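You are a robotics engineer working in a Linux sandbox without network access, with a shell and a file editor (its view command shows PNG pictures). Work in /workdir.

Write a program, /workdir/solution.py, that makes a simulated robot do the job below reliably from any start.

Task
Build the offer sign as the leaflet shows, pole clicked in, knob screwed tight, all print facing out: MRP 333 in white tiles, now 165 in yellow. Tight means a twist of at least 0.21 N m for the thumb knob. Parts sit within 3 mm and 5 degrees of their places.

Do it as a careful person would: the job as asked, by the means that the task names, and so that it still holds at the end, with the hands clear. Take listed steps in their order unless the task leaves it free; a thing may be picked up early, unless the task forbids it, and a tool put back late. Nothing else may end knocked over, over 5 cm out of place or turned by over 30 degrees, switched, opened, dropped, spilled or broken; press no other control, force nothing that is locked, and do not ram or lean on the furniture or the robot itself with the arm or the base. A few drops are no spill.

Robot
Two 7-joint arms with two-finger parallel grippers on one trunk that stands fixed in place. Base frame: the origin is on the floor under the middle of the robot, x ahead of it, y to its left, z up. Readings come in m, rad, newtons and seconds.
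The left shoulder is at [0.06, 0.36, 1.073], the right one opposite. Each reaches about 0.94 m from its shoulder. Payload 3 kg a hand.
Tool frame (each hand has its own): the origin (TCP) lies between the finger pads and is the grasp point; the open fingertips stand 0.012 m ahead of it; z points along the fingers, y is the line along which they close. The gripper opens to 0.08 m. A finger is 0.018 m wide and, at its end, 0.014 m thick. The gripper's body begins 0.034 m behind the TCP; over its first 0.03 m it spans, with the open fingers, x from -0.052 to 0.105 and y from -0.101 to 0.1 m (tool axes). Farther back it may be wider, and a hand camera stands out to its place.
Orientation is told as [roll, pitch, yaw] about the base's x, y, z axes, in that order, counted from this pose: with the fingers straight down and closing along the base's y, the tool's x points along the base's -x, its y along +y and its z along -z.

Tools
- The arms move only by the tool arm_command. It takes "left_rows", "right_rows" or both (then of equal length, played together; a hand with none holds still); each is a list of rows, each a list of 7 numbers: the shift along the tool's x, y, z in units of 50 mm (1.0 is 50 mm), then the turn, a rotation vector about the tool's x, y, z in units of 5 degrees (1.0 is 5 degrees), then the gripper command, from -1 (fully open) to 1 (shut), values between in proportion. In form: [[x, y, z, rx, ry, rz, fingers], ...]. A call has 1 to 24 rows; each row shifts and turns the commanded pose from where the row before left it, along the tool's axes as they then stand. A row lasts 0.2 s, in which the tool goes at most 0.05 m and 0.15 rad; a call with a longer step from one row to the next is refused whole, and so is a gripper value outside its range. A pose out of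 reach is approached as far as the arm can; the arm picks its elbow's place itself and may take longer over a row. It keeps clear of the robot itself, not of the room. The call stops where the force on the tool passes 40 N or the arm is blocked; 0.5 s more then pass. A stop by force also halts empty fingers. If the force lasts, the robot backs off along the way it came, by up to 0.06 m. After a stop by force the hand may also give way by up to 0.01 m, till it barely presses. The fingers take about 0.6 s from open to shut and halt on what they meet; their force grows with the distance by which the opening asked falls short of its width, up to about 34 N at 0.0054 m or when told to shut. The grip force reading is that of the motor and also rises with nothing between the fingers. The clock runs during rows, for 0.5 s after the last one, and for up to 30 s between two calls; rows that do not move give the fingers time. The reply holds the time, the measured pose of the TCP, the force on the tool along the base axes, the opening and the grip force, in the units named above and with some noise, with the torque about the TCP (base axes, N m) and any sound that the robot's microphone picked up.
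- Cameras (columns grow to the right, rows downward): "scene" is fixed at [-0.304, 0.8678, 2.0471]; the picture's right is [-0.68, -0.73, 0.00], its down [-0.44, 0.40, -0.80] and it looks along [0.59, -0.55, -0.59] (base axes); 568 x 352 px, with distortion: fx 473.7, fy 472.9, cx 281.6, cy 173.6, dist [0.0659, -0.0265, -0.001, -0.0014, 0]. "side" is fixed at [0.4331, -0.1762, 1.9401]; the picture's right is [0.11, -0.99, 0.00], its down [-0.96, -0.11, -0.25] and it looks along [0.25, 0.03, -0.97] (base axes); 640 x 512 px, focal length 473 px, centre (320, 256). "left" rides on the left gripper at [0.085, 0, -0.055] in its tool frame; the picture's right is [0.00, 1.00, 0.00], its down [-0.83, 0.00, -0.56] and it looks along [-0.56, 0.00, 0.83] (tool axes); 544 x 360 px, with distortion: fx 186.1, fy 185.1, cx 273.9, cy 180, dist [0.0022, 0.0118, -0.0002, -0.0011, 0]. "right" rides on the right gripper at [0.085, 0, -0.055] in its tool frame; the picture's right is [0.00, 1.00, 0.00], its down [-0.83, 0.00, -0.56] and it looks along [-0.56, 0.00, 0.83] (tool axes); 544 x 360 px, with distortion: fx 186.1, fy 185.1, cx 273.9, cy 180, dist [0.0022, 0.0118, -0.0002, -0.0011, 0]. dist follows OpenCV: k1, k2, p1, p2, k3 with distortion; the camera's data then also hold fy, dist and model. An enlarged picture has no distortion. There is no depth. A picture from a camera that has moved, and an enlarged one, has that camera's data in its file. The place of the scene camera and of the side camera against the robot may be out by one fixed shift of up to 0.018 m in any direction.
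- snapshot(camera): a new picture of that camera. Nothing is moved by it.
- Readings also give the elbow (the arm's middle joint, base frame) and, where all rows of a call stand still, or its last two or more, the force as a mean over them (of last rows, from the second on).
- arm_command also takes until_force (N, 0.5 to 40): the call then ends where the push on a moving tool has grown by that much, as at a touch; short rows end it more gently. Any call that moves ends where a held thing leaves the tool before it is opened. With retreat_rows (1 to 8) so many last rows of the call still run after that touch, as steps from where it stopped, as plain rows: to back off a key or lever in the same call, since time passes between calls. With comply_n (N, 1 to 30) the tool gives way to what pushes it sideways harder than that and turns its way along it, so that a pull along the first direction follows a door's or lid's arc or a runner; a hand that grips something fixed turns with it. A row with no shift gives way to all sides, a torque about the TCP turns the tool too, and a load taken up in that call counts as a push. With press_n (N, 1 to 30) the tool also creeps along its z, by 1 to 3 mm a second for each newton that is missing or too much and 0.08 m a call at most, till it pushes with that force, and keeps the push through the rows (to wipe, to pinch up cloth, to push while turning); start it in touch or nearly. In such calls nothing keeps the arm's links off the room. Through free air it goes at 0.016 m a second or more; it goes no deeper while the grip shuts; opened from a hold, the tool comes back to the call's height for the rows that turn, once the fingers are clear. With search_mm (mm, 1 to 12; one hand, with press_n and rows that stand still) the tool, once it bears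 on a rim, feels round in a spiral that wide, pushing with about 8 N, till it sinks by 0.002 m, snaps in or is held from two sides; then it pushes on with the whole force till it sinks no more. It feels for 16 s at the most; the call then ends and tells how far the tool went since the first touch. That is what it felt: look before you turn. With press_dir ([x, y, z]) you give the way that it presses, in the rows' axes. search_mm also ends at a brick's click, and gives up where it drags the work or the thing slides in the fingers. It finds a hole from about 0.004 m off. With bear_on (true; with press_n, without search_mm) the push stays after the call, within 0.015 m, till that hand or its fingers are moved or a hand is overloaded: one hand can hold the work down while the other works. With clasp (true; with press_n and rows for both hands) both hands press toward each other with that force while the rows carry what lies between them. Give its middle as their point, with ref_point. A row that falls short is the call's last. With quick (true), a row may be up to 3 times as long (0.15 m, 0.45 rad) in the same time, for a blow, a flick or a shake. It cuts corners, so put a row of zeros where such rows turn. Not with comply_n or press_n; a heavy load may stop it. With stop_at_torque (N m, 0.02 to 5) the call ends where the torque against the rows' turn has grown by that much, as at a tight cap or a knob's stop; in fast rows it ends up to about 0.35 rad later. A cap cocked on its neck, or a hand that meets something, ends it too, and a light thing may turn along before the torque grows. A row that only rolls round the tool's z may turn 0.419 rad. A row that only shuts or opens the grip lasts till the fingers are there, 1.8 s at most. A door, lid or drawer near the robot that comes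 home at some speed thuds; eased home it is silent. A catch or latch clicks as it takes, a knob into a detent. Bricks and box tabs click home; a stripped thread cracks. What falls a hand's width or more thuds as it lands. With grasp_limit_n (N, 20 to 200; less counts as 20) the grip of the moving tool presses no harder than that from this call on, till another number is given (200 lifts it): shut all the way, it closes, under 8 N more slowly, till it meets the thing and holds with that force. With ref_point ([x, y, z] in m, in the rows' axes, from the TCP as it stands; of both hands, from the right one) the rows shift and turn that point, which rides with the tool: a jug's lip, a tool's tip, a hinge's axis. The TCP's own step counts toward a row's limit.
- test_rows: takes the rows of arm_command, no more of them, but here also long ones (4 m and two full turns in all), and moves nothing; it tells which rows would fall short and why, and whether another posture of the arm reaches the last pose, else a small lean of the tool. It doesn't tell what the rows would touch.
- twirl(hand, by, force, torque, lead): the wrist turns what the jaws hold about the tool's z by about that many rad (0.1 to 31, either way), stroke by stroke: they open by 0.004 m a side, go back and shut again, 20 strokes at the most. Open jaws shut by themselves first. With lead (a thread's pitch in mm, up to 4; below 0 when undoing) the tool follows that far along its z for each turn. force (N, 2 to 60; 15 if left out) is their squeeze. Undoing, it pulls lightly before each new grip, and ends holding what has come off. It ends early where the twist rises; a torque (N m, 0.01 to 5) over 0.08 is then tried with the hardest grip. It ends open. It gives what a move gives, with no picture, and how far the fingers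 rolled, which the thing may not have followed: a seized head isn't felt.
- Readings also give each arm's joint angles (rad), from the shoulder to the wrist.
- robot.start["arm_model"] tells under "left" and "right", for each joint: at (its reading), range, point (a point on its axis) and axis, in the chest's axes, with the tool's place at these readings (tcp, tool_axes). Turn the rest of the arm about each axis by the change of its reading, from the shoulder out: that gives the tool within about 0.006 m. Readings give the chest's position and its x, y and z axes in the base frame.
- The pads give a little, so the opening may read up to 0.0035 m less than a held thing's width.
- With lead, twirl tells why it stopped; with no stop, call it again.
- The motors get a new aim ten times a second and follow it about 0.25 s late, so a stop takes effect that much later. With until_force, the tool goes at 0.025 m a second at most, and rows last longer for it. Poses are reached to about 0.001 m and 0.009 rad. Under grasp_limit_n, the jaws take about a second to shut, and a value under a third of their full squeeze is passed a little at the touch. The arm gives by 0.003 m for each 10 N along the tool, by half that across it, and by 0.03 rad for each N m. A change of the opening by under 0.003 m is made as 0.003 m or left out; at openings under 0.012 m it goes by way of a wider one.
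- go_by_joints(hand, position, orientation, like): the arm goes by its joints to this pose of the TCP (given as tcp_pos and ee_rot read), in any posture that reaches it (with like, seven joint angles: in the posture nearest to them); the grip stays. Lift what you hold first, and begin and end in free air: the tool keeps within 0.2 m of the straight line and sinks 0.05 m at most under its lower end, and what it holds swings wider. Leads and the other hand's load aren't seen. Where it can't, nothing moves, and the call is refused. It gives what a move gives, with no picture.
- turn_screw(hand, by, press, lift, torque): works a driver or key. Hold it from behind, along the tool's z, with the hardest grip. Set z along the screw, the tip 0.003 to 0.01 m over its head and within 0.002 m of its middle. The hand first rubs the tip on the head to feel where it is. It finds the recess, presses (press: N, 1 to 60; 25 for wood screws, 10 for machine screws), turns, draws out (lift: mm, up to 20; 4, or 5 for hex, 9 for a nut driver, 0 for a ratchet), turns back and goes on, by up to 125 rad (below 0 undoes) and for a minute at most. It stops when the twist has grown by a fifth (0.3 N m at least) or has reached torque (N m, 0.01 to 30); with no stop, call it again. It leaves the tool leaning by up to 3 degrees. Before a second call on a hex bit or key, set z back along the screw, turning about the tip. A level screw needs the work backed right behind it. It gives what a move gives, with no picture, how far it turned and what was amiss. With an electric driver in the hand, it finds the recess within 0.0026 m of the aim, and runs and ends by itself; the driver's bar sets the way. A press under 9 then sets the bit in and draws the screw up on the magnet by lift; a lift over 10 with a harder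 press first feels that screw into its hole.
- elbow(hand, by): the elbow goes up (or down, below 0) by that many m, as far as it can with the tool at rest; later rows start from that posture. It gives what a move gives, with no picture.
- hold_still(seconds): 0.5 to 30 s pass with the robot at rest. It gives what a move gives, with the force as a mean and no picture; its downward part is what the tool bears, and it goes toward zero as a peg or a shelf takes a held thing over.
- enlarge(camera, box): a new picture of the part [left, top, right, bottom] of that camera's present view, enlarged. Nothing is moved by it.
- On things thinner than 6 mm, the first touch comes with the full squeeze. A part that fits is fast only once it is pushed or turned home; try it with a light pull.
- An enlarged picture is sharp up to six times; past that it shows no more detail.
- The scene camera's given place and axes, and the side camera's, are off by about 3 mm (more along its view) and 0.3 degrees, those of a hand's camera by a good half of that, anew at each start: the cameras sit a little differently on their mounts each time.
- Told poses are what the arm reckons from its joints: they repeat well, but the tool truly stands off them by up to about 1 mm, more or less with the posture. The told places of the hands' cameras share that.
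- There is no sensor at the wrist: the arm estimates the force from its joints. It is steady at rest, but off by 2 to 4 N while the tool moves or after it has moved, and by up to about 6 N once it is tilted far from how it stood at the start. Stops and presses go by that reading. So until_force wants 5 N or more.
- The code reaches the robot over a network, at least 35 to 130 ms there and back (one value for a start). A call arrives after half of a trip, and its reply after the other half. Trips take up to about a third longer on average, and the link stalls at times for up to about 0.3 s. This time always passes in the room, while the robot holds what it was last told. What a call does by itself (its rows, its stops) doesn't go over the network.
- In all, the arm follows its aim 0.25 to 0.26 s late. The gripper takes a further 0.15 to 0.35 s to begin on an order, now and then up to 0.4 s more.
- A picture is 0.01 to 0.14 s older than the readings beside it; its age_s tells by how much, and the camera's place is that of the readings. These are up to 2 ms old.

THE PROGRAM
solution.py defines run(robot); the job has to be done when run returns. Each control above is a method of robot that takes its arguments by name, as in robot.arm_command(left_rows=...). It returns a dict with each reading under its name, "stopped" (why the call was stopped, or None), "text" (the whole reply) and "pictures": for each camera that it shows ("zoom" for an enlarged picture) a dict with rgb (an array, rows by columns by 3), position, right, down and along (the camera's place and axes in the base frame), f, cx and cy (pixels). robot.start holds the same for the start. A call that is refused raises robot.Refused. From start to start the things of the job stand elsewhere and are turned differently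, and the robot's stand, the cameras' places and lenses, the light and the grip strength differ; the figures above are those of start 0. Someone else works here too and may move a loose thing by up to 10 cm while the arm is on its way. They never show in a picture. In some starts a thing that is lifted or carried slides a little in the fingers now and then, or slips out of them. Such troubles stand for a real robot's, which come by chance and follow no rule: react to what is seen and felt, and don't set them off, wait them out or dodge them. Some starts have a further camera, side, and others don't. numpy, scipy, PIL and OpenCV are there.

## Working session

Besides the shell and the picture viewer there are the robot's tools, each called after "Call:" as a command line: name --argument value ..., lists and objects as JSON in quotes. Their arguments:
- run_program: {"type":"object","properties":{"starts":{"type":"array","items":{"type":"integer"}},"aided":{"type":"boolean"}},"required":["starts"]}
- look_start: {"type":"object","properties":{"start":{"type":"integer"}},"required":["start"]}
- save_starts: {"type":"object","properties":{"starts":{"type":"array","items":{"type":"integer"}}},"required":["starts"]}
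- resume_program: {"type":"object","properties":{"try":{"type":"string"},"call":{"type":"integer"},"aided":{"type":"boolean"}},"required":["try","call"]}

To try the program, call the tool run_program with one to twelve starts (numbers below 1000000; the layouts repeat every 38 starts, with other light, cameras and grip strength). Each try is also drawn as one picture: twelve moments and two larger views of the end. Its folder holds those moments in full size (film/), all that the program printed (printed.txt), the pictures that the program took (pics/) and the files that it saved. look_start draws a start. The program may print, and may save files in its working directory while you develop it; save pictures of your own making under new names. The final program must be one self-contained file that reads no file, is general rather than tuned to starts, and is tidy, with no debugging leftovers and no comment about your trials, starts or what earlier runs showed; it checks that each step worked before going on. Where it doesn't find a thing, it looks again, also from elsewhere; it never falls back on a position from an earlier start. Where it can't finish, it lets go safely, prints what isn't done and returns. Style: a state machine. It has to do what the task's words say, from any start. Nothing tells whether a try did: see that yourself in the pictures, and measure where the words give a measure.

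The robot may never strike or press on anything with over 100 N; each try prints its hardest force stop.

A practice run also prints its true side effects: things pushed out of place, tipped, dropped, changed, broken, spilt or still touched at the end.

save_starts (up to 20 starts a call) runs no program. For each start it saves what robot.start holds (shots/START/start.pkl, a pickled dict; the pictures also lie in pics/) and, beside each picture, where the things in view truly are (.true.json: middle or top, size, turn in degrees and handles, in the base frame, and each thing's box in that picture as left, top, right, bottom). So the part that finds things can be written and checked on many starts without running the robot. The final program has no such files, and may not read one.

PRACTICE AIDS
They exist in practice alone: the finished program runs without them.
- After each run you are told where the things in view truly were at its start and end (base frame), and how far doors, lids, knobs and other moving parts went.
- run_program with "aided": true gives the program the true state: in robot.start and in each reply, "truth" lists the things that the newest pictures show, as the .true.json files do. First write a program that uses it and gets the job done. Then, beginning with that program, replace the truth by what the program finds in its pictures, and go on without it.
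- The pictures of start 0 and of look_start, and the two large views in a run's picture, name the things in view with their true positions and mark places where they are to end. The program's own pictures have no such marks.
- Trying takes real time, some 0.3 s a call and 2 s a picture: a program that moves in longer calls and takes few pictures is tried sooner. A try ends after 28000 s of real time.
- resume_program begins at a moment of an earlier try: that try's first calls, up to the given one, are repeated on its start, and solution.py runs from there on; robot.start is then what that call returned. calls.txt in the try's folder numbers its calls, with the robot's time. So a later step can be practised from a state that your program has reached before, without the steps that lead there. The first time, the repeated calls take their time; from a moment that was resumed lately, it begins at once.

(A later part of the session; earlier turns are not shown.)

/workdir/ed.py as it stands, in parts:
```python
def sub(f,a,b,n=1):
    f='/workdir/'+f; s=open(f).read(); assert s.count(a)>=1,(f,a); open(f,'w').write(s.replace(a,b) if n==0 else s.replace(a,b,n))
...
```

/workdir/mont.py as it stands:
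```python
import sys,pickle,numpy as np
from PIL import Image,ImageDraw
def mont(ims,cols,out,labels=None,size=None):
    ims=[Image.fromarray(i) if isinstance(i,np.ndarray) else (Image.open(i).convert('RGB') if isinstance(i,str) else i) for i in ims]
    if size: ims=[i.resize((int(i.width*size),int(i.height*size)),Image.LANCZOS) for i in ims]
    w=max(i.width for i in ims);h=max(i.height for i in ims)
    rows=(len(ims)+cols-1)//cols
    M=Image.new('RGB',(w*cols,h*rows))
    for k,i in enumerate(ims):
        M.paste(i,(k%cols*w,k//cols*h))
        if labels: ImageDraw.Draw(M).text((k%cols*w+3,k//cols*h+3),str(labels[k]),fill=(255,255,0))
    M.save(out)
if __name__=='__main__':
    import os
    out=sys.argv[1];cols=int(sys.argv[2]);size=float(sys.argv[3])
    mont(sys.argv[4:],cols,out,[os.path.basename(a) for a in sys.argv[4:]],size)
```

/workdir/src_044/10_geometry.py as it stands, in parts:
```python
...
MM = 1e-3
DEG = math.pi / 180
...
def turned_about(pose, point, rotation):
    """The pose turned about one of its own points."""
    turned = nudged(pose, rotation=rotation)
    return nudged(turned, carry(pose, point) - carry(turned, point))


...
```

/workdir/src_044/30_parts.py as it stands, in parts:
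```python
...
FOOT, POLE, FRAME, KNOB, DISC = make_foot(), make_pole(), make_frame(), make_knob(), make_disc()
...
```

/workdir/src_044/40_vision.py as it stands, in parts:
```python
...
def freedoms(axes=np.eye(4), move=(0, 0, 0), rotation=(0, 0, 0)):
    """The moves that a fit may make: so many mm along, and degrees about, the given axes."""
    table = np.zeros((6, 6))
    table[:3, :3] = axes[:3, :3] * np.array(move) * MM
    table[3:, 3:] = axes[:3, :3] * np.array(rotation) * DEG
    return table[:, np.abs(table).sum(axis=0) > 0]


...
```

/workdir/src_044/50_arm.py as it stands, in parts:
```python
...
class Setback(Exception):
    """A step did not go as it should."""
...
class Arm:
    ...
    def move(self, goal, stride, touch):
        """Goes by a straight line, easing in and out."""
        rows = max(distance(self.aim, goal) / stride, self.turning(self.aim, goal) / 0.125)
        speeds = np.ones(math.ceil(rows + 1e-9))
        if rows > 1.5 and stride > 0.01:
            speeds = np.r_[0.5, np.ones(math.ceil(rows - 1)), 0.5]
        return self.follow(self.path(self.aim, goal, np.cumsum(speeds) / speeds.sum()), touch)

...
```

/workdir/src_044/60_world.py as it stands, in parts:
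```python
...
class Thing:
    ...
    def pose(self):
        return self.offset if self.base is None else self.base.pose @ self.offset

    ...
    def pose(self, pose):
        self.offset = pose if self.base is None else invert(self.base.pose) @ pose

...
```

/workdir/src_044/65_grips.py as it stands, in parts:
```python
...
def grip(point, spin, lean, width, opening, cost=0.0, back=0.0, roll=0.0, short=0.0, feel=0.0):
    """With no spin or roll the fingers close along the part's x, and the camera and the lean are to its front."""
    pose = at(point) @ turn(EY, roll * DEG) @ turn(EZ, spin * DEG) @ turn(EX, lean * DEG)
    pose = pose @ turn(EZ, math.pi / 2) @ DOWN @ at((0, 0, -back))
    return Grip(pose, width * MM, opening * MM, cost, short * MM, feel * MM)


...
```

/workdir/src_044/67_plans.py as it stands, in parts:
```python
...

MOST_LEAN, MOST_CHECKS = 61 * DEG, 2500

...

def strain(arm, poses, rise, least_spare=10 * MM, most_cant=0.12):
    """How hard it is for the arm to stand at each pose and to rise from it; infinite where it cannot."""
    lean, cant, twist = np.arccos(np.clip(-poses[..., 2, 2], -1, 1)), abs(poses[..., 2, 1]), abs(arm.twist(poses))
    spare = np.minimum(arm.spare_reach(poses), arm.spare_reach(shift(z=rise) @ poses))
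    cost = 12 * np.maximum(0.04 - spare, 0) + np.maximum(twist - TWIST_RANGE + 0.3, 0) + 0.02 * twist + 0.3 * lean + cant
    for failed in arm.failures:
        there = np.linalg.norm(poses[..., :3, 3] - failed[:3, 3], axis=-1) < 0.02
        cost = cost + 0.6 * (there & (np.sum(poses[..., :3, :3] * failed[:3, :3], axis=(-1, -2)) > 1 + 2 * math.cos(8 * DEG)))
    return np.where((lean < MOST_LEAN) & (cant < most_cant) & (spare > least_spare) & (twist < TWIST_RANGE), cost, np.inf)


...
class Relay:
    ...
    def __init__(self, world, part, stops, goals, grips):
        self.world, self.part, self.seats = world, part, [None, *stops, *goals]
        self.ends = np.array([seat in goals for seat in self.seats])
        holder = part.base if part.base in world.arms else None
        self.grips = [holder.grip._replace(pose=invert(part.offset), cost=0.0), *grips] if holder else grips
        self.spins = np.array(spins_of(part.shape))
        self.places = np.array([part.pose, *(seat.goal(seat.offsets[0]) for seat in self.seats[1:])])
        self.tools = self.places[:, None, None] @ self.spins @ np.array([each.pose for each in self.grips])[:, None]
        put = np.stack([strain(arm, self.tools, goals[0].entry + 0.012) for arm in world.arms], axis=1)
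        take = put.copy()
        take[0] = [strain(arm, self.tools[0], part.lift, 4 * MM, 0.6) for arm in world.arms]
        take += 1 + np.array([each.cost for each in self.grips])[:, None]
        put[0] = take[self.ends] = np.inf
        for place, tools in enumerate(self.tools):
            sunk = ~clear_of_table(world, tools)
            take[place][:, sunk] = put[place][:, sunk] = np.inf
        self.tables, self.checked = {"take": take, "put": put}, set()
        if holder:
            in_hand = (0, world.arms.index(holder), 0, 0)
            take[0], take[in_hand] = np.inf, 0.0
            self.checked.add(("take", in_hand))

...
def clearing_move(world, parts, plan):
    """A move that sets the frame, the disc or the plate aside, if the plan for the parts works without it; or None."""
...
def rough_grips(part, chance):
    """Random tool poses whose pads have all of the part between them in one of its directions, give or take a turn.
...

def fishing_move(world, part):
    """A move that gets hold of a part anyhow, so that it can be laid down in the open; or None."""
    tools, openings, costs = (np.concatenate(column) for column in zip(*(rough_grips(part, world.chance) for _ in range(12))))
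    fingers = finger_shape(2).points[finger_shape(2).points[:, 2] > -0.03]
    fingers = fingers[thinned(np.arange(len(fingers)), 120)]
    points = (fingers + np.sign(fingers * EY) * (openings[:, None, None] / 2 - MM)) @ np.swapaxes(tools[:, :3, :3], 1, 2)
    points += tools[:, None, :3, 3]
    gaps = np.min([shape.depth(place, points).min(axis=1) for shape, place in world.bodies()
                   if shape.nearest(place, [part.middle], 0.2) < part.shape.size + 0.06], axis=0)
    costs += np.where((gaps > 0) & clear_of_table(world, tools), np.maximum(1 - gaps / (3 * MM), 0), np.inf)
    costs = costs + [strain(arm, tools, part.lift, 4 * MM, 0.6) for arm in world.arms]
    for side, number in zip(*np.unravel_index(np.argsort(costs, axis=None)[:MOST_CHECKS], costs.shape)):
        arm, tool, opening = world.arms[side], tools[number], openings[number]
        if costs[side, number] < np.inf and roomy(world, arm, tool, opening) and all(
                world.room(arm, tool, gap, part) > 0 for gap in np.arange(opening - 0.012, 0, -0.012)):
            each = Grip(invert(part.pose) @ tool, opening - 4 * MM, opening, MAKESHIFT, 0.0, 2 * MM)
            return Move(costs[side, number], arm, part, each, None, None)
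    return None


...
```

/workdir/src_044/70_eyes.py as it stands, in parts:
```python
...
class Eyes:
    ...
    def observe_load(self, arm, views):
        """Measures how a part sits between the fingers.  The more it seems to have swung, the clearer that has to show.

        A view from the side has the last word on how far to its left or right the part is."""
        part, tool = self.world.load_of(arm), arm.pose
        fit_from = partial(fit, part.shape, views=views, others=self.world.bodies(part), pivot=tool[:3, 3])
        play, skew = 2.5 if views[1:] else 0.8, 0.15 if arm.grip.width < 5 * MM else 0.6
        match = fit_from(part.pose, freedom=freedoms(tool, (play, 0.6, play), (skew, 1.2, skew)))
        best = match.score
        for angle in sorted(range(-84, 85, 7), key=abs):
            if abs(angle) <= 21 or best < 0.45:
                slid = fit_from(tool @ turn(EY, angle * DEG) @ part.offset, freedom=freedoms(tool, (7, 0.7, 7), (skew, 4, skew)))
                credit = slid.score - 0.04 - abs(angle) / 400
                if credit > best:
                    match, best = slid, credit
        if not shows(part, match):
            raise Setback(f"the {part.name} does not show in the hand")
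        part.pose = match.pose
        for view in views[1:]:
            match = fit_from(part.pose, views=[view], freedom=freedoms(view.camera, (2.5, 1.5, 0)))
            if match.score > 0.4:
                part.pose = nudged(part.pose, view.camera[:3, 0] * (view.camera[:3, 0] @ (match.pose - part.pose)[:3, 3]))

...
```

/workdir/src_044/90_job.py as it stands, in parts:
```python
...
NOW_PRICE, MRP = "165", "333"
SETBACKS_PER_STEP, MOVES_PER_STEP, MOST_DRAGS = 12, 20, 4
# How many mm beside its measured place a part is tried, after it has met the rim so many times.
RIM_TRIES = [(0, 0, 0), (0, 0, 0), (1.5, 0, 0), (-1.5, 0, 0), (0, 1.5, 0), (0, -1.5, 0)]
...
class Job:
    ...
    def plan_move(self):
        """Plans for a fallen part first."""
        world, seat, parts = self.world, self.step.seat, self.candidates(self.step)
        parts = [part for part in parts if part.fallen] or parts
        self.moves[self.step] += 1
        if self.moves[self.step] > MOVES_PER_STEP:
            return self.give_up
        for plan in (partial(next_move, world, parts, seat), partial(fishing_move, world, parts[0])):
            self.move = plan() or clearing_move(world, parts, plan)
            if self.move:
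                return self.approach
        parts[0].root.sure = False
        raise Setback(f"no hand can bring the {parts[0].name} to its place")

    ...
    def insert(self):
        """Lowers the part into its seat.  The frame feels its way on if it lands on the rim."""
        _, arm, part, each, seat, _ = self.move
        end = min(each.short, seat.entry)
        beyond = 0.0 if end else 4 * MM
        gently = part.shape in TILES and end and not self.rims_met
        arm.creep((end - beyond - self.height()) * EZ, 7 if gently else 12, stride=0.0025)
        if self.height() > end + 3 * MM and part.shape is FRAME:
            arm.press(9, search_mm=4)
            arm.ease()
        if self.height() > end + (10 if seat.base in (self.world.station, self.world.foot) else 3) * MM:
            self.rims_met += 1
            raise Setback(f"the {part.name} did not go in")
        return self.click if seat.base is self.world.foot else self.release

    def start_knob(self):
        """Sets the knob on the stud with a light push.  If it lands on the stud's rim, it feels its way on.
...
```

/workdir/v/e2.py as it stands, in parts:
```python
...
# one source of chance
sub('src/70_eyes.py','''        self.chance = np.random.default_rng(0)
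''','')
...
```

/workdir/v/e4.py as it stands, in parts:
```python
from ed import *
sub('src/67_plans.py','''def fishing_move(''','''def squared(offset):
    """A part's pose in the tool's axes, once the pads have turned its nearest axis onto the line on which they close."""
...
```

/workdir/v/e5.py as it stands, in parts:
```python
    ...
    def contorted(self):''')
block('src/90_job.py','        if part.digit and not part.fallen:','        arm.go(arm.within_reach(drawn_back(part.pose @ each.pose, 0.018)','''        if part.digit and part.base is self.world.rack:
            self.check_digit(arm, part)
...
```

```bash
cd /workdir
grep -n "^#\|SETBACK" runs/044_start233/log.txt | cut -c1-110 | sed -n '28,110p'
```

```text
78:#147 238s/544s verify 
82:#148 238s/555s approach right disc  lean 59 cost 3.99 -> station MAKESHIFT at [  0.  -12.8  55. ] y[-1.  0.
85:#156 262s/572s grasp 
87:#169 276s/584s carry 
89:#174 287s/596s align 
91:#181 293s/603s insert 
94:#182 295s/604s release 
95:#184 297s/606s approach right knob  lean 20 cost 1.25 -> frame
98:#192 315s/619s grasp 
100:#200 323s/625s carry 
102:#205 334s/641s align 
107:#215 343s/653s start_knob 
109:#216 344s/655s release 
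110:#218 347s/658s tighten 
118:#236 558s/932s verify 
122:#237 558s/933s approach left yellow tile 1 lean 28 cost 1.06 -> frame
125:#244 569s/940s grasp 
127:#252 578s/947s carry 
129:#256 584s/958s align 
132:#264 589s/964s insert 
134:#265 591s/966s release 
135:#267 593s/969s press_home 
136:#274 602s/977s verify 
140:#275 602s/978s approach left yellow tile 6 lean 0 cost 2.58 -> tile rack
143:#283 612s/987s grasp 
145:#291 620s/994s carry 
149:   SETBACK the left arm was stopped: stopped in row 4 (left hand): the held thing left the tool; the comma
150:#293 625s/1001s recover 
151:#295 627s/1002s search yellow tile
157:#310 654s/1047s approach right name plate  lean 10 cost 0.38 -> FISH MAKESHIFT at [47.7 -0.2 46. ] y[ 0.1 
160:#316 683s/1065s grasp 
162:#324 691s/1072s carry 
163:#324 691s/1072s lay_down 
167:#330 709s/1111s approach right name plate  lean 7 cost 0.34 -> FISH MAKESHIFT at [52.6 -0.  22.2] y[ 0. -1
170:#335 730s/1123s grasp 
172:#343 738s/1130s carry 
173:#343 738s/1130s lay_down 
177:#348 747s/1162s approach right name plate  lean 2 cost 0.34 -> FISH MAKESHIFT at [-5.4 -0.  45.8] y[ 0.1 -
180:#353 770s/1174s grasp 
182:#361 779s/1181s carry 
183:#361 779s/1181s lay_down 
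187:#366 787s/1214s approach right name plate  lean 3 cost 0.25 -> FISH MAKESHIFT at [50.2  0.  42.3] y[-0. -1
190:#371 812s/1229s grasp 
192:#379 821s/1235s carry 
193:#379 821s/1235s lay_down 
197:   SETBACK no hand can bring the yellow tile to its place 
198:#384 829s/1267s recover 
199:#386 850s/1277s search yellow tile
203:#400 890s/1332s approach right disc  lean 0 cost 3.74 -> station MAKESHIFT at [  0.  -11.7  55. ] y[-0.9  
206:#406 930s/1355s grasp 
208:#414 939s/1361s carry 
210:#415 942s/1365s align 
212:#422 948s/1370s insert 
214:#423 949s/1371s release 
215:   SETBACK no hand can bring the yellow tile to its place 
216:#426 953s/1395s recover 
217:#428 976s/1408s search yellow tile
221:   SETBACK no hand can bring the yellow tile to its place 
222:#442 1020s/1468s recover 
223:#444 1046s/1481s search yellow tile
283:#604 1607s/1943s search yellow tile
287:#617 1650s/1996s approach right disc  lean 0 cost 3.52 -> station MAKESHIFT at [  0.  -11.7  55. ] y[-1.  
290:#623 1688s/2017s grasp 
292:#631 1697s/2022s carry 
294:#632 1700s/2025s align 
296:#639 1705s/2030s insert 
298:#640 1706s/2031s release 
299:#643 1710s/2049s approach right disc  lean 0 cost 3.52 -> station MAKESHIFT at [  0.  -11.7  55. ] y[-1.  
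302:#648 1730s/2060s grasp 
304:#652 1737s/2065s carry 
306:#653 1739s/2067s align 
308:#660 1744s/2072s insert 
310:#661 1745s/2073s release 
311:#664 1749s/2091s approach right disc  lean 0 cost 3.52 -> station MAKESHIFT at [  0.  -11.7  55. ] y[-1.  
314:#669 1771s/2104s grasp 
316:#677 1780s/2110s carry 
318:#678 1782s/2113s align 
320:#685 1787s/2118s insert 
322:#686 1788s/2119s release 
323:#689 1792s/2128s approach left yellow tile 6 lean 4 cost 0.43 -> FISH MAKESHIFT at [ 0.6 -9.8 16.4] y[-1. 
326:#695 1822s/2148s grasp 
328:#703 1831s/2156s carry 
329:#703 1831s/2156s lay_down 
```

```bash
cd /workdir && sed -n '18,60p' runs/044_start237/log.txt | cut -c1-190
```

```text
      look_for foot True 0.58  err [ 0.4 -0.5 -0.5] h0 tilt0
#28 59s/266s search frame
      o011 find frame 0.43 [799.5 -366.8 884.0] h-1.4 t0.0  err [ 0.7 -0.   0.5] h1 tilt0 16s
      o012 find frame 0.52 [799.0 -366.9 884.0] h-1.7 t0.0  err [0.3 0.  0.5] h0 tilt0 9s
      look_for frame True 0.56  err [0.3 0.1 0.6] h0 tilt0
#33 69s/300s read_tiles 
       ['3', '8', '3', '2', '3', '5', '7', '1', '8', '6']
#37 79s/308s plan_pull 
      o013 find knob 0.42 [692.2 -506.8 884.0] h6.0 t0.0  err [0.2 0.2 0. ] h-48 tilt0 12s
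      o014 find knob 0.49 [691.7 -506.6 884.0] h3.0 t0.0  err [-0.3  0.4  0. ] h-51 tilt0 5s
      look_for knob True 0.52  err [-0.   0.3  0. ] h-51 tilt0
#43 91s/337s approach right foot  lean 10 cost 1.14 -> station
      o015 fit foot 0.55 moved [0.5 0.6 0.1] 0.0deg  err [ 1.   0.1 -0.3] h0 tilt0 
      o016 fit foot 0.60 moved [ 0.1 -0.5 -0.2] 0.1deg  err [ 1.1 -0.4 -0.5] h0 tilt0 
#51 102s/345s grasp 
      gap 24.7
#55 107s/348s drag [-40.   0.   0.]
#58 113s/354s search foot
      o017 find foot 0.58 [773.9 -112.4 875.7] h7.3 t0.0  err [ 1.2  0.3 -0.1] h0 tilt0 3s
      o018 find foot 0.56 [773.9 -112.2 875.7] h7.1 t0.0  err [ 1.2  0.6 -0.1] h0 tilt0 1s
      look_for foot True 0.58  err [ 0.6  0.2 -0.6] h0 tilt0
#63 118s/363s plan_pull 
#63 118s/364s approach right pole  lean 10 cost 1.14 -> foot
      o019 fit pole 0.62 moved [-0.5  0.2 -0.2] 0.7deg  err [0.4 0.2 0.5] h-0 tilt0 
      o020 fit pole 0.61 moved [ 1.1 -0.2 -0.2] 0.2deg  err [1.5 0.  0.2] h-0 tilt0 
#68 126s/369s grasp 
      gap 15.1
#76 134s/375s carry 
      way [[693, 120, 200], [699, 42, 282], [366, 39, 252], [298, 92, 221]]
       right arm_command #78 ['stopped in row 9 (right hand): the held thing left the tool;'] [-0.1, 0.1, 1.6] 0.0
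      go failed right [ 772.5 -112.6 1096.8] miss [ -53.7 -111.5   36.1] 2.7deg spare 52 twist -58 swing [ 1.3 -9.9  0. ] q [0.21, 0.25, 0.0, 1.62, -0.03, 1.09, 0.14]
   SETBACK the right arm was stopped: stopped in row 9 (right hand): the held thing left the tool; the commanded pose is now the measured one 
#78 140s/384s recover 
       left hold_still #79 ['heard: thud'] [0.1, 1.2, -0.5] 0.0799
#80 142s/385s search pole
      o021 fit pole 0.17 moved [ 1.5 -1.3  4.3] 3.0deg  err [497.8  51.2 974.1] h-131 tilt90 FAILED
      o022 fit pole 0.14 moved [ 0.4 -0.3  1.8] 1.4deg  err [ 524.2 -342.2  968.5] h-140 tilt90 FAILED
      o023 tum01 far 3 0.29 0.29 0.23 0.21 at [ 564.7 -324.6  885.5] y [ 0. -0. -1.] z [ 0.  1. -0.]  err [ 287.7 -159.6  877.5] h-49 tilt90 13s
      o024 tum02 close 3 0.18 0.17 0.18 0.18 at [ 557.6 -287.8  883.2] y [ 0.  -0.1  1. ] z [-0.   1.   0.1]  err [ 280.6 -122.8  875.2] h133 tilt90 6s
      o025 tum03 close 3 0.22 0.17 0.18 0.16 at [ 561.1 -196.5  875.7] y [ 0. -0.  1.] z [ 0. -1. -0.]  err [284.1 -31.5 867.7] h-48 tilt90 6s
      look_round False 0.22 
      o026 find pole 0.19 [617.9 -432.3 892.0] h-91.5 t90.0  err [ 343.2 -176.8  884. ] h130 tilt90 5s
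      o027 tum04 close 3 0.22 0.21 0.20 0.21 at [ 576.9 -333.9  880.7] y [ 0.  -0.1  1. ] z [-0.   1.   0.1]  err [ 299.9 -168.9  872.7] h133 tilt90 7s
```

```bash
cd /workdir && sed -n '145,166p;193,222p;283,300p' runs/044_start233/log.txt | cut -c1-180; echo ......; grep -n "^#\|SETBACK" runs/044_start233/log.txt | cut -c1-130 | sed -n '111,400p' | grep -v "grasp\|carry\|align\|release\|recover\|insert\|press_home\|verify"
```

```text
#291 620s/994s carry 
      way [[113, 28, 87], [113, 28, 177], [-1, 28, 177], [-1, 28, 97]]
       left arm_command #293 ['heard: thud', 'stopped in row 4 (left hand): the held thing left the tool; '] [-0.5, -1.8, 0.0] 0.0
      go failed left [708.2 285.7 972.9] miss [-0.8  0.  79.8] 0.1deg spare 145 twist -38 swing [ 0. -0.  0.] q [-0.09, 0.34, 0.24, 1.67, -0.09, 1.14, -1.4]
   SETBACK the left arm was stopped: stopped in row 4 (left hand): the held thing left the tool; the commanded pose is now the measured one 
#293 625s/1001s recover 
#295 627s/1002s search yellow tile
      o057 fit yellow tile 0.26 moved [ 1.   1.4 -0. ] 3.8deg  err [  1.3 -55.9   0.8] h-1 tilt0 FAILED
      o058 fit yellow tile 0.06 moved [ 0.9  1.3 -4.1] 1.7deg  err [  1.1 -52.   -6.3] h0 tilt10 FAILED
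      o059 tum01 far 3 0.58 0.55 0.53 at [761.9 277.8 880.5] y [-0.1  0.  -1. ] z [ 1.  -0.2 -0.1]  err [ 0.9 -0.2 -1.5] h-0 tilt97 5s
      o060 tum02 close 3 0.59 0.59 at [761.2 277.6 881.4] y [-0.1  0.  -1. ] z [ 1.  -0.2 -0.1]  err [ 0.2 -0.4 -0.6] h-0 tilt97 3s
      look_round True 0.71  err [ 0.2 -0.4 -0.5] h-0 tilt97
#310 654s/1047s approach right name plate  lean 10 cost 0.38 -> FISH MAKESHIFT at [47.7 -0.2 46. ] y[ 0.1 -1.  -0. ] z[ 0.2  0.1 -1. ] w9 put lean 0
      o061 fit name plate 0.76 moved [-1.1 -0.5 -0.2] 0.1deg  err [-1.1 -0.9  0.8] h0 tilt0 
      o062 fit name plate 0.75 moved [-0.1 -0.   0. ] 0.0deg  err [-1.2 -1.   0.8] h0 tilt0 
#316 683s/1065s grasp 
      gap 3.2
#324 691s/1072s carry 
#324 691s/1072s lay_down 
      o063 held name plate 1 0.62/0.67/0.51 moved [-0.6  0.9  0.8] 0.5deg  err [-0.7 -1.2  1.3] h0 tilt2
      way [[564, -40, 73], [671, -13, 100], [780, -86, 75]]
       right arm_command #328 ['stopped in row 7 (right hand): touch; the commanded pose now'] [-0.2, 0.7, 2.0] 0.0032
#379 821s/1235s lay_down 
      o072 held name plate 1 0.72/0.72/0.61 moved [-1.2 -0.  -1.6] 1.8deg  err [-0.1  0.2  1.8] h-0 tilt1
      way [[780, -94, 62], [780, -89, 67]]
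       right arm_command #382 ['stopped in row 9 (right hand): touch; the commanded pose now'] [0.1, -0.4, 2.5] 0.0032
   SETBACK no hand can bring the yellow tile to its place 
#384 829s/1267s recover 
#386 850s/1277s search yellow tile
      o073 tum03 far 3 0.52 0.18 0.11 0.12 at [761.1 277.6 881.4] y [-0.1 -0.  -1. ] z [ 1.  -0.2 -0.1]  err [ 0.1 -0.4 -0.6] h0 tilt97 8s
      o074 tum04 close 3 0.62 at [761.5 277.4 881.7] y [-0.1  0.  -1. ] z [ 1.  -0.2 -0.1]  err [ 0.5 -0.6 -0.3] h0 tilt97 3s
      look_round True 0.74  err [ 0.5 -0.6 -0.3] h0 tilt97
#400 890s/1332s approach right disc  lean 0 cost 3.74 -> station MAKESHIFT at [  0.  -11.7  55. ] y[-0.9  0.  -0.4] z[ 0.  1. -0.] w71 put lean 0
      o075 fit disc 0.65 moved [-0.4 -0.7  0.9] 0.4deg  err [-0.6 -0.3  0.9] h-0 tilt90 
      o076 fit disc 0.68 moved [-0.2  0.1 -0.2] 0.2deg  err [-0.8 -0.2  0.8] h-0 tilt90 
#406 930s/1355s grasp 
      gap 69.9
#414 939s/1361s carry 
      way [[855, -42, 32], [862, -40, 27]]
#415 942s/1365s align 
      o077 held disc 1 0.67/0.67/0.25 moved [ 0.5  0.1 -0.1] 0.2deg  err [-0.3  0.3  0.5] h0 tilt90
#422 948s/1370s insert 
      height 0.6 [-0.4  1.8  9.8]
#423 949s/1371s release 
   SETBACK no hand can bring the yellow tile to its place 
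#426 953s/1395s recover 
#428 976s/1408s search yellow tile
      o078 tum05 far 3 0.56 0.19 0.15 0.13 at [760.7 277.8 881.7] y [-0.1  0.  -1. ] z [ 1.  -0.2 -0.1]  err [-0.3 -0.2 -0.3] h-0 tilt97 7s
      o079 tum06 close 3 0.57 0.57 at [761.2 277.5 881.6] y [-0.1  0.  -1. ] z [ 1.  -0.2 -0.1]  err [ 0.2 -0.5 -0.4] h-0 tilt97 4s
      look_round True 0.70  err [ 0.2 -0.5 -0.4] h0 tilt97
   SETBACK no hand can bring the yellow tile to its place 
#442 1020s/1468s recover 
#604 1607s/1943s search yellow tile
      o105 tum23 far 3 0.55 0.55 0.17 0.19 at [761.1 277.3 881.6] y [-0.1  0.  -1. ] z [ 1.  -0.2 -0.1]  err [ 0.1 -0.7 -0.4] h-0 tilt97 7s
      o106 tum24 close 3 0.63 0.63 at [760.7 277.8 881.9] y [-0.1  0.  -1. ] z [ 1.  -0.2 -0.1]  err [-0.3 -0.2 -0.1] h0 tilt97 3s
      look_round True 0.78  err [-0.3 -0.2 -0. ] h0 tilt97
#617 1650s/1996s approach right disc  lean 0 cost 3.52 -> station MAKESHIFT at [  0.  -11.7  55. ] y[-1.  0.  0.] z[ 0.  1. -0.] w71 put lean 0
      o107 fit disc 0.65 moved [ 1.1 -0.2  1. ] 0.2deg  err [-0.2  0.3  1. ] h-0 tilt90 
      o108 fit disc 0.68 moved [-0.3  0.2  0. ] 0.1deg  err [-0.4  0.5  1. ] h-0 tilt90 
#623 1688s/2017s grasp 
      gap 70.4
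#631 1697s/2022s carry 
      way [[864, -40, 31], [860, -42, 26]]
#632 1700s/2025s align 
      o109 held disc 1 0.66/0.66/0.27 moved [-0.2  0.1 -0.3] 0.1deg  err [-0.6  0.2  0.6] h-0 tilt90
#639 1705s/2030s insert 
      height 0.7 [-1.   0.5  8.2]
#640 1706s/2031s release 
#643 1710s/2049s approach right disc  lean 0 cost 3.52 -> station MAKESHIFT at [  0.  -11.7  55. ] y[-1.  0.  0.] z[ 0.  1. -0.] w71 put lean 0
      o110 fit disc 0.68 moved [ 0.9 -0.2  1.3] 0.2deg  err [-0.6  0.3  1.3] h-0 tilt90 
......
333:#710 1858s/2195s search yellow tile
337:#723 1897s/2233s approach left yellow tile 6 lean 0 cost 8.01 -> station MAKESHIFT at [  0.  -11.7  30.5] y[-1.  0.  0.] z[ 0.
349:#747 1929s/2262s approach left yellow tile 6 lean 31 cost 4.50 -> frame MAKESHIFT at [  0.  -12.8  59.5] y[-1.  0.  0.] z[ 0. 
369:#786 2033s/2375s approach left yellow tile 5 lean 28 cost 1.06 -> frame
387:#820 2074s/2422s approach left white tile 3 lean 28 cost 1.06 -> frame
405:#854 2112s/2466s approach left white tile 3 lean 28 cost 1.06 -> frame
423:#883 2147s/2508s approach left white tile 3 lean 28 cost 1.07 -> frame
441:#921 2187s/2552s search name plate
445:#934 2219s/2588s approach right name plate  lean 18 cost 1.21 -> frame
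463:#966 2264s/2641s approach right disc  lean 38 cost 4.01 -> frame MAKESHIFT at [  0.  -12.5  55. ] y[-1.  0.  0.] z[ 0.   0.8 -
474:   SETBACK the disc did not go in height 12.9
484:   SETBACK the disc did not go in height 13.1
494:   SETBACK the disc did not go in height 13.1
504:   SETBACK the disc did not go in height 13.2
514:   SETBACK the disc did not go in height 13.1
524:   SETBACK the disc did not go in height 13.3
534:   SETBACK the disc did not go in height 13.8
544:   SETBACK the disc did not go in height 12.8
554:   SETBACK the disc did not go in height 13.3
564:   SETBACK the disc did not go in height 13.1
574:   SETBACK the disc did not go in height 13.3
584:   SETBACK the disc did not go in height 13.1
594:   SETBACK the disc did not go in height 13.2
596:#1191 2594s/3030s give_up 
599:#1198 2611s/3047s finish 
```

```bash
cd /workdir && sed -n '82,97p;463,496p' runs/044_start233/log.txt | cut -c1-200; ls runs/044_start233/ | grep "^o1[5-6]"
```

```text
#148 238s/555s approach right disc  lean 59 cost 3.99 -> station MAKESHIFT at [  0.  -12.8  55. ] y[-1.  0.  0.] z[ 0.   0.9 -0.5] w71 put lean 31
      o036 fit disc 0.61 moved [-0.6  0.5  0.3] 0.2deg  err [-0.3  0.4  1.3] h-0 tilt0 
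      o037 fit disc 0.53 moved [ 0.  -0.1 -0.2] 0.1deg  err [-0.3  0.3  1.1] h-0 tilt0 
#156 262s/572s grasp 
      gap 70.4
#169 276s/584s carry 
      way [[626, -41, 82], [682, -2, 110], [819, -6, 41], [857, -45, 30]]
#174 287s/596s align 
      o038 held disc 1 0.70/0.71/0.48 moved [-0.7 -0.1  0.8] 0.8deg  err [-1.1 -0.2  0.8] h-1 tilt90
#181 293s/603s insert 
       right arm_command #182 ['stopped in row 4 (right hand): touch; the commanded pose now'] [-0.1, 0.7, 1.8] 0.0704
      height 1.4 [-0.1  0.7  1.8]
#182 295s/604s release 
#184 297s/606s approach right knob  lean 20 cost 1.25 -> frame
      o039 fit knob 0.76 moved [-1.  -1.2  0.3] 0.0deg  err [-0.3 -1.3  0.4] h-160 tilt0 
      o040 fit knob 0.67 moved [ 0.1 -0.4 -0. ] 0.0deg  err [-0.2 -1.7  0.4] h-160 tilt0 
#966 2264s/2641s approach right disc  lean 38 cost 4.01 -> frame MAKESHIFT at [  0.  -12.5  55. ] y[-1.  0.  0.] z[ 0.   0.8 -0.6] w71 put lean 52
      o164 fit disc 0.71 moved [0.4 0.5 1.6] 0.6deg  err [-0.1  0.   1.6] h0 tilt90 
      o165 fit disc 0.69 moved [ 0.  -0.1 -0.3] 0.1deg  err [-0.  -0.1  1.3] h0 tilt90 
#975 2283s/2654s grasp 
      gap 69.9
#983 2292s/2660s carry 
      way [[859, -42, 36], [567, 2, 118], [429, 27, 270], [360, 13, 257]]
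#986 2300s/2669s align 
      o166 fit frame 0.57 moved [0.9 0.2 0.5] 0.3deg  err [ 0.5 -0.1  0.2] h0 tilt0 
      o167 held disc 1 0.37/0.37/0.15 moved [ 1.  -0.1 -0.4] 0.6deg  err [0.3 1.  0.6] h0 tilt8
#994 2306s/2676s insert 
   SETBACK the disc did not go in height 12.9
#995 2307s/2678s recover 
      replan False frame cost 0.90
#999 2312s/2684s carry 
      way [[359, 13, 260], [360, 13, 257]]
#1000 2314s/2687s align 
      o168 fit frame 0.50 moved [-0.5  0.1  0.3] 0.1deg  err [-0.1  0.   0. ] h0 tilt0 
      o169 side 0.55 bias [-0.6 -0.1  1.2] span 336 slant 68 yaw -90
      o170 held disc 2 0.43/0.50/0.77 moved [ 0.8 -0.3  0. ] 1.3deg  err [ 0.2  1.  -0.1] h1 tilt8
#1006 2322s/2699s insert 
   SETBACK the disc did not go in height 13.1
#1007 2324s/2701s recover 
      replan False frame cost 1.51
#1011 2328s/2707s carry 
      way [[359, 12, 259], [359, 12, 257]]
#1013 2336s/2716s align 
      o171 fit frame 0.53 moved [ 0.1 -0.   0.4] 0.1deg  err [0.  0.1 0.2] h0 tilt0 
      o172 side 0.47 bias [-0.6 -0.1  1.2] span 338 slant 68 yaw -91
      o173 held disc 2 0.40/0.41/0.49 moved [ 0.   0.1 -0.1] 0.5deg  err [0.1 1.4 0.2] h1 tilt7
#1018 2344s/2727s insert 
   SETBACK the disc did not go in height 13.1
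#1019 2346s/2729s recover 
      replan False frame cost 2.11
o150_white_tile.jpg
o151_frame.jpg
o152_held_white_tile.jpg
o153_frame.jpg
o154_white_tile.jpg
o155_tumble_name_plate.jpg
o156_tumble_name_plate.jpg
o157_name_plate.jpg
o158_name_plate.jpg
o159_frame.jpg
o160_side_frame.jpg
o161_held_name_plate.jpg
o162_frame.jpg
o163_name_plate.jpg
o164_disc.jpg
o165_disc.jpg
o166_frame.jpg
o167_held_disc.jpg
o168_frame.jpg
o169_side_frame.jpg
```

```bash
cd /workdir && python3 mont.py v/m.png 2 1.0 runs/044_start233/o165_disc.jpg runs/044_start233/o167_held_disc.jpg runs/044_start233/o170_held_disc.jpg && python3 -c "
from PIL import Image; print(Image.open('/workdir/v/m.png').size)"
```

```text
(2176, 716)
```

View /workdir/v/m.png

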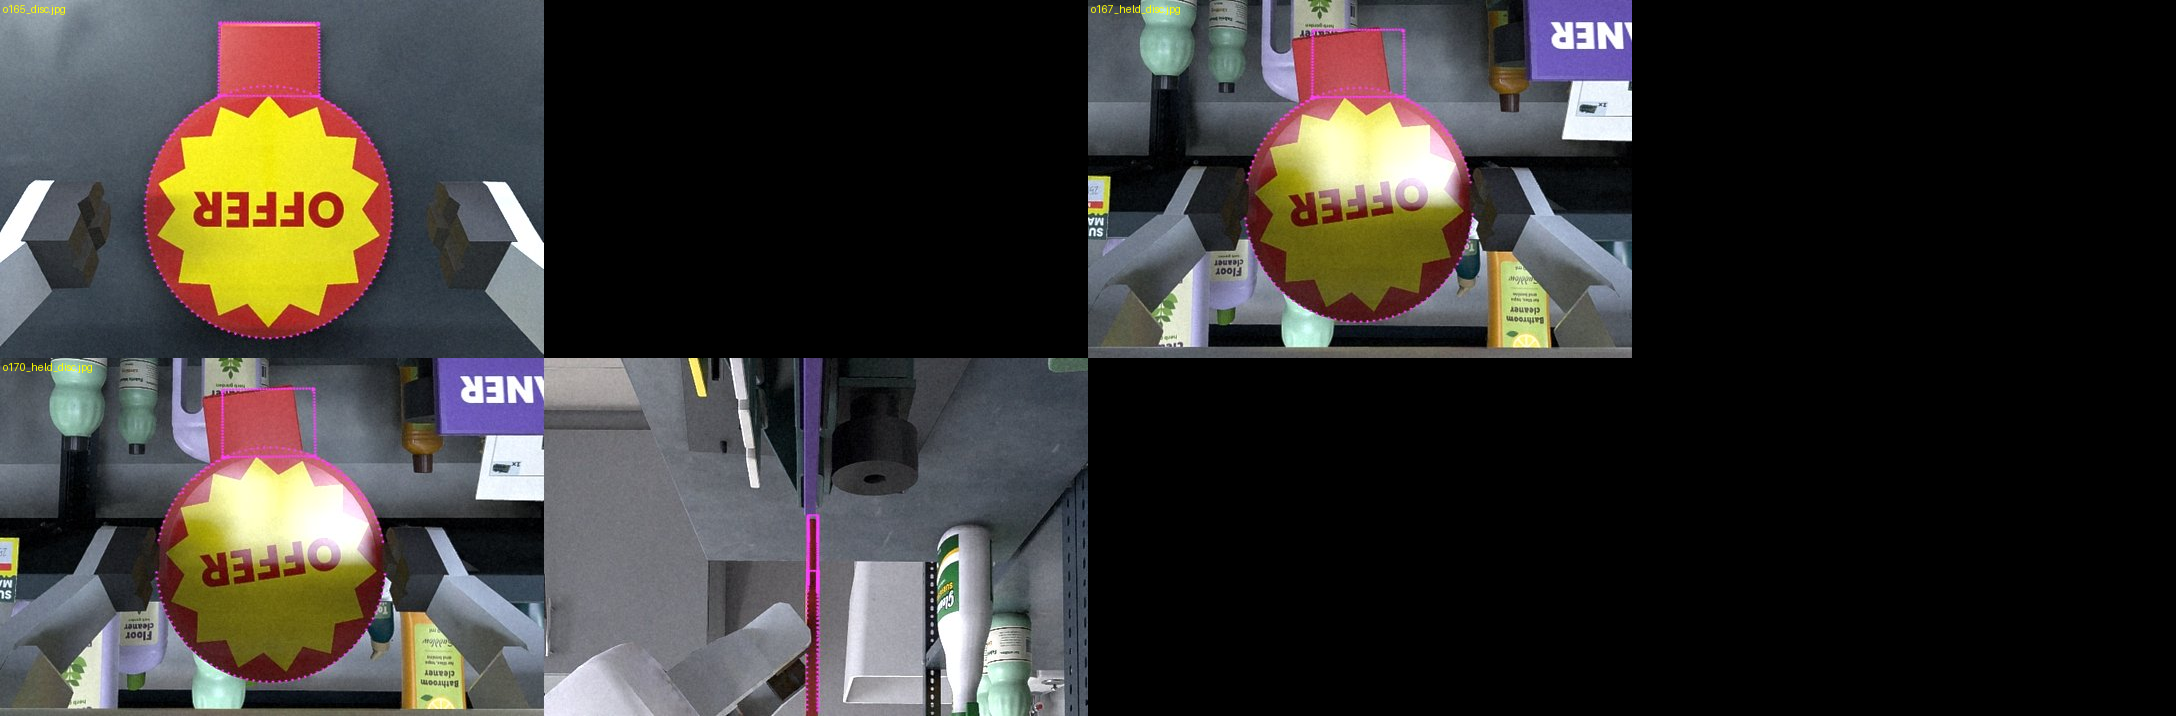

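```bash
cd /workdir && grep -n -A7 "^def freedoms\|^def turned_about\|^def fit(" src/*.py | cut -c1-170; grep -n "DISC" src/30_parts.py; cat dev/state.py; cat mkres.py; ls runs/044_start233/state*.pkl | tr '\n' ' ' | sed 's/runs\/044_start233\///g' | cut -c1-1500
```

```text
src/10_geometry.py:73:def turned_about(pose, point, rotation):
src/10_geometry.py-74-    """The pose turned about one of its own points."""
src/10_geometry.py-75-    turned = nudged(pose, rotation=rotation)
src/10_geometry.py-76-    return nudged(turned, carry(pose, point) - carry(turned, point))
src/10_geometry.py-77-
src/10_geometry.py-78-
src/10_geometry.py-79-def standing(position, heading):
src/10_geometry.py-80-    """Pose of an upright part.  With heading 0 its print faces the robot."""
--
src/40_vision.py:303:def freedoms(axes=np.eye(4), move=(0, 0, 0), rotation=(0, 0, 0)):
src/40_vision.py-304-    """The moves that a fit may make: so many mm along, and degrees about, the given axes."""
src/40_vision.py-305-    table = np.zeros((6, 6))
src/40_vision.py-306-    table[:3, :3] = axes[:3, :3] * np.array(move) * MM
src/40_vision.py-307-    table[3:, 3:] = axes[:3, :3] * np.array(rotation) * DEG
src/40_vision.py-308-    return table[:, np.abs(table).sum(axis=0) > 0]
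src/40_vision.py-309-
src/40_vision.py-310-
src/40_vision.py:311:def fit(shape, pose, views, freedom, others=(), pivot=None, tries=10):
src/40_vision.py-312-    """Fits a pose to the pictures' edges.  The score tells how well the edges and colours show."""
src/40_vision.py-313-    pivot = shape.middle if pivot is None else invert(pose)[:3] @ np.append(pivot, 1)
src/40_vision.py-314-    reach = np.abs(freedom[:3]).sum(axis=1).max() + shape.size * np.abs(freedom[3:]).sum(axis=1).max()
src/40_vision.py-315-    drift = np.zeros(freedom.shape[1])
src/40_vision.py-316-    for stage, reach in enumerate((float(np.clip(reach, 2 * MM, 12 * MM)), 2 * MM, 1.2 * MM)):
src/40_vision.py-317-        edges = EdgeSet(shape, pose, views, reach, others, carry(pose, pivot))
src/40_vision.py-318-        if edges.count < 8:
13:PLATE_SLOT, DISC_SLOT = (-43.7, -20.1, 105.5), (65.9, -20.1, 105.5)
16:HOLDER_PLATE, HOLDER_DISC, HOLDER_POLE = (-70.0, -75.0, 8.0), (40.0, -55.0, 8.0), (118.0, 80.0, 8.0)
70:    for places, width in ((YELLOW_SLOTS, 40), (WHITE_SLOTS, 30), ([PLATE_SLOT], 110), ([DISC_SLOT], 30)):
149:FOOT, POLE, FRAME, KNOB, DISC = make_foot(), make_pole(), make_frame(), make_knob(), make_disc()
153:HOLDER = make_holder(135, 100, [(HOLDER_PLATE, 110), (HOLDER_DISC, 30)])
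157:CARDS = (*TILES, PLATE, DISC)
exec(open('/workdir/dev/core.py').read())
class _R:
    Refused=Exception
    def __init__(s,start): s.start=pickle.load(open(f'/workdir/shots/{start%38}/start.pkl','rb'))
_t=open('/workdir/dev/trace.py').read(); import pickle as _pickle; exec(_t[_t.index('def restore'):_t.index('def resume')])
def job_at(run,call):
    return restore(Job(_R(int(run.split('start')[1]))),f'/workdir/runs/{run}/state{call:04d}.pkl')
def view_of(run,n,arm,gap=80):
    v=loadv(f'/workdir/runs/{run}/pics/{n:03d}_zoom',invert(arm.told_mount)@arm.mount,white=arm.white)
    v.tool=v.camera@invert(arm.mount); v.blockers=[(finger_shape(gap),v.tool)]; return v
"""python3 mkres.py RUN:CALL:STEPS ... [dev/extras...]: builds solution.py to resume at any of these and stop once STEPS steps are done"""
import sys,subprocess
cases=[(r,int(c),int(n)) for r,c,n in (a.split(':') for a in sys.argv[1:] if ':' in a)]
open('/workdir/dev/_r.py','w').write(f'''
def run(robot):
    def off(case):
        d=_pickle.load(open('/workdir/runs/%s/state%04d.pkl'%case[:2],'rb'))
        return sum(np.linalg.norm(a['pose'][:3,3]-robot.start[a['side']+'_tcp_pos']) for a in d['arms'])
    name,call,n=min({cases},key=off)
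    job=resume(robot,int(name.split("start")[1].split("_")[0]),'/workdir/runs/%s/state%04d.pkl'%(name,call),call)
    inner=job.choose
    def choose():
        return None if n<11 and sum(map(job.done,job.steps))>=n else inner()
    job.choose=job.calibrate=choose; job.run()
''')
subprocess.run(['python3','build.py','dev/trace.py',*[a for a in sys.argv[1:] if ':' not in a],'dev/_r.py'])
state0004.pkl state0010.pkl state0016.pkl state0023.pkl state0028.pkl state0033.pkl state0037.pkl state0074.pkl state0079.pkl state0111.pkl state0112.pkl state0147.pkl state0148.pkl state0184.pkl state0218.pkl state0237.pkl state0267.pkl state0275.pkl state0295.pkl state0310.pkl state0330.pkl state0348.pkl state0366.pkl state0384.pkl state0386.pkl state0400.pkl state0426.pkl state0428.pkl state0442.pkl state0444.pkl state0604.pkl state0617.pkl state0643.pkl state0664.pkl state0689.pkl state0710.pkl state0723.pkl state0747.pkl state0778.pkl state0786.pkl state0812.pkl state0820.pkl state0846.pkl state0854.pkl state0875.pkl state0883.pkl state0913.pkl state0921.pkl state0934.pkl state0965.pkl state0966.pkl 
```

```bash
cd /workdir && cat > v/e7.py <<'EOF'
from ed import *
sub('src/70_eyes.py', """        match = fit_from(part.pose, freedom=freedoms(tool, (play, 0.6, play), (skew, 1.2, skew)))
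        best = match.score
""", """        if part.shape is DISC and arm.grip.width > DISC.size:
            rolled = [turned_about(part.pose, (0, 0, 55 * MM), part.pose[:3, 1] * angle * DEG) for angle in range(-30, 31, 5)]
            freedom = np.hstack([freedoms(tool, (2, 0.6, 2), (0, 2, 0)), freedoms(part.pose, rotation=(0, 3, 0))])
            part.pose = max((fit_from(pose, freedom=freedom) for pose in rolled), key=lambda match: match.score).pose
        match = fit_from(part.pose, freedom=freedoms(tool, (play, 0.6, play), (skew, 1.2, skew)))
        best = match.score
""")
sub('src/70_eyes.py', """        A view from the side has the last word on how far to its left or right the part is.\"\"\"""",
 """        The disc may also have rolled, if it is held by its rim.
        A view from the side has the last word on how far to its left or right the part is.\"\"\"""")
# cant for the grip in hand
sub('src/67_plans.py', """        put = np.stack([strain(arm, self.tools, goals[0].entry + 0.012) for arm in world.arms], axis=1)
""", """        cants = np.array([[0.35 if holder and each is self.grips[0] else MOST_CANT] for each in self.grips])
        put = np.stack([strain(arm, self.tools, goals[0].entry + 0.012, most_cant=cants) for arm in world.arms], axis=1)
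""")
sub('src/67_plans.py', "MOST_LEAN, MOST_CHECKS = 61 * DEG, 2500", "MOST_LEAN, MOST_CANT, MOST_CHECKS = 61 * DEG, 0.12, 2500")
sub('src/67_plans.py', "least_spare=10 * MM, most_cant=0.12)", "least_spare=10 * MM, most_cant=MOST_CANT)")
# fishing with a seed
sub('src/67_plans.py', """def fishing_move(world, part):
    \"\"\"A move that gets hold of a part anyhow, so that it can be laid down in the open; or None.\"\"\"
    tools, openings, costs = (np.concatenate(column) for column in zip(*(rough_grips(part, world.chance) for _ in range(12))))
""", """def fishing_move(world, part, seed=0):
    \"\"\"A move that gets hold of a part anyhow, so that it can be laid down in the open; or None.\"\"\"
    chance = np.random.default_rng(seed)
    tools, openings, costs = (np.concatenate(column) for column in zip(*(rough_grips(part, chance) for _ in range(12))))
""")
sub('src/90_job.py', """        for plan in (partial(next_move, world, parts, seat), partial(fishing_move, world, parts[0])):
            self.move = plan() or clearing_move(world, parts, plan)
            if self.move:
                return self.approach
""", """        usual = partial(next_move, world, parts, seat)
        rough = [partial(fishing_move, world, parts[0], seed) for seed in world.chance.integers(2 ** 31, size=5)]
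        for plan in (usual, partial(clearing_move, world, parts, usual), *rough, partial(clearing_move, world, parts, rough[0])):
            self.move = plan()
            if self.move:
                return self.approach
""")
sub('src/90_job.py', """            self.rims_met += 1
            raise Setback(f"the {part.name} did not go in")
""", """            self.rims_met += 1
            if self.rims_met % len(RIM_TRIES) == 0:
                self.move = self.move._replace(seat=None)
            raise Setback(f"the {part.name} did not go in")
""")
sub('src/90_job.py', """        \"\"\"Lowers the part into its seat.  The frame feels its way on if it lands on the rim.\"\"\"""",
"""        \"\"\"Lowers the part into its seat.  The frame feels its way on if it lands on the rim.

        A part that keeps meeting the rim is laid down and taken anew.\"\"\"""")
sub('src/90_job.py', "SETBACKS_PER_STEP, MOVES_PER_STEP, MOST_DRAGS = 12, 20, 4", "SETBACKS_PER_STEP, MOVES_PER_STEP, MOST_DRAGS = 16, 20, 4")
EOF
PYTHONPATH=. python3 v/e7.py; cat dev/core.py; grep -n "^98[3-9]\|^99[0-9]\|^100[0-6]" runs/044_start233/calls.txt | cut -c1-120; ls runs/044_start233/pics | wc -l; grep -n "def make_disc" -A10 src/30_parts.py; grep -n "def size" -A4 src/20_shape.py
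```

```text
# loads the src modules into one namespace for offline work
import glob,json,pickle,os
from PIL import Image,ImageDraw
for _f in sorted(glob.glob('/workdir/src/*.py')):
    exec(compile(open(_f).read(),_f,'exec'),globals())
np.set_printoptions(precision=2,suppress=True,linewidth=160)
def cam_of(c):
    T=np.eye(4); T[:3,:3]=Rotation.from_matrix(np.array([c['right'],c['down'],c['along']]).T).as_matrix(); T[:3,3]=c['position']; return T
def loadv(path,C=np.eye(4),**kw):
    path=path.replace('.png','');c=json.load(open(path+'.json'))
    return View(np.array(Image.open(path+'.png').convert('RGB')),cam_of(c)@C,c['f'],(c['cx'],c['cy']),**kw)
def overlay(view,items,k=2,gain=1.0):
    im=cv2.resize(np.clip(view.rgb*float(gain),0,255).astype(np.uint8),None,fx=k,fy=k,interpolation=cv2.INTER_CUBIC)
    for shape,pose in items:
        p,t=shape.outline(pose,view.eye); s=view.sees(p,items)
        for u in view.project(p[s])[0]:
            cv2.circle(im,tuple(int(round(((x+0.5)*k-0.5)*16)) for x in u),int(8*k),(255,60,255),-1,cv2.LINE_AA,4)
    return im
def tool_of(r,h):
    T=np.eye(4); T[:3,:3]=Rotation.from_euler('xyz',r[h+'_ee_rot']).as_matrix()@np.diag([-1.,1,-1]); T[:3,3]=r[h+'_tcp_pos']; return T
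def mount_of(start,h):
    d=pickle.load(open(f'/workdir/shots/{start}/start.pkl','rb'))
    return invert(tool_of(d,h))@cam_of(d['pictures'][h])
def rectify(view,pose,axis,level,us,vs,k=8,gain=1.0,grid=10):
    """picture of the plane coordinate[axis]=level of the pose; us,vs ranges in mm; second axis points up"""
    U,V=np.meshgrid(np.arange(us[0],us[1],1/k),np.arange(vs[1],vs[0],-1/k))
    p=np.insert(np.stack([U,V],-1),axis,level,axis=2)*MM
    px=view.project(carry(pose,p))[0].astype(np.float32)
    im=cv2.remap(np.clip(view.rgb*float(gain),0,255).astype(np.uint8),px,None,cv2.INTER_CUBIC)
    if grid:
        for u in range(int(math.ceil(us[0]/grid))*grid,int(us[1]),grid):
            for v in range(int(math.ceil(vs[0]/grid))*grid,int(vs[1]),grid): cv2.circle(im,(int((u-us[0])*k),int((vs[1]-v)*k)),1,(255,0,255),-1)
            cv2.putText(im,str(u),(int((u-us[0])*k)-8,10),0,.35,(255,255,0))
        for v in range(int(math.ceil(vs[0]/grid))*grid,int(vs[1]),grid): cv2.putText(im,str(v),(0,int((vs[1]-v)*k)+3),0,.35,(255,255,0))
    return im
def use(name):
    exec(compile(open(f'/workdir/dev/{name}.py').read().split('\nif __name__')[0],name,'exec'),globals())
983:983 2292.0 s arm_command
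984:984 2296.5 s arm_command
985:985 2298.5 s arm_command
986:986 2299.8 s arm_command
987:987 2299.9 s enlarge
988:988 2300.0 s enlarge
989:989 2301.8 s arm_command
990:990 2302.6 s arm_command
991:991 2303.4 s arm_command
992:992 2304.1 s arm_command
993:993 2304.9 s arm_command
994:994 2305.7 s arm_command
995:995 2307.2 s arm_command
996:996 2308.3 s hold_still
997:997 2309.3 s hold_still
998:998 2310.5 s arm_command
999:999 2311.7 s arm_command
1000:1000 2313.6 s arm_command
1001:1001 2313.6 s enlarge
1002:1002 2313.7 s enlarge
1003:1003 2319.1 s arm_command
1004:1004 2319.2 s enlarge
1005:1005 2321.7 s arm_command
1006:1006 2322.4 s arm_command
584
111:def make_disc():
112-    shape = Shape(2.0)
113-    shape.cylinder((0, 55), 35.9, -2, 2, axis=1)
114-    shape.spacing = 1.0
115-    shape.box((-14.9, 14.9), (-1.9, 1.9), (0.1, 22))
116-    shape.paint("yellow", (-14, 14), (-1.7, -1.7), (42, 68), (5, 1, 2))
117-    shape.paint("red", (-20, 20), (1.7, 1.7), (35, 75), (3, 1, 3))
118-    for angle in np.arange(-120, 121, 30) * DEG:
119-        x, z = 35.4 * math.sin(angle), 55 + 35.4 * math.cos(angle)
120-        shape.paint("red", (x, x), (0, 0), (z, z), (1, 1, 1))
121-    return shape
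123:    def size(self):
124-        """Radius of a ball about the middle that holds the shape."""
125-        return float(np.linalg.norm(self.corners - self.middle, axis=1).max())
126-
127-    @cached_property
```

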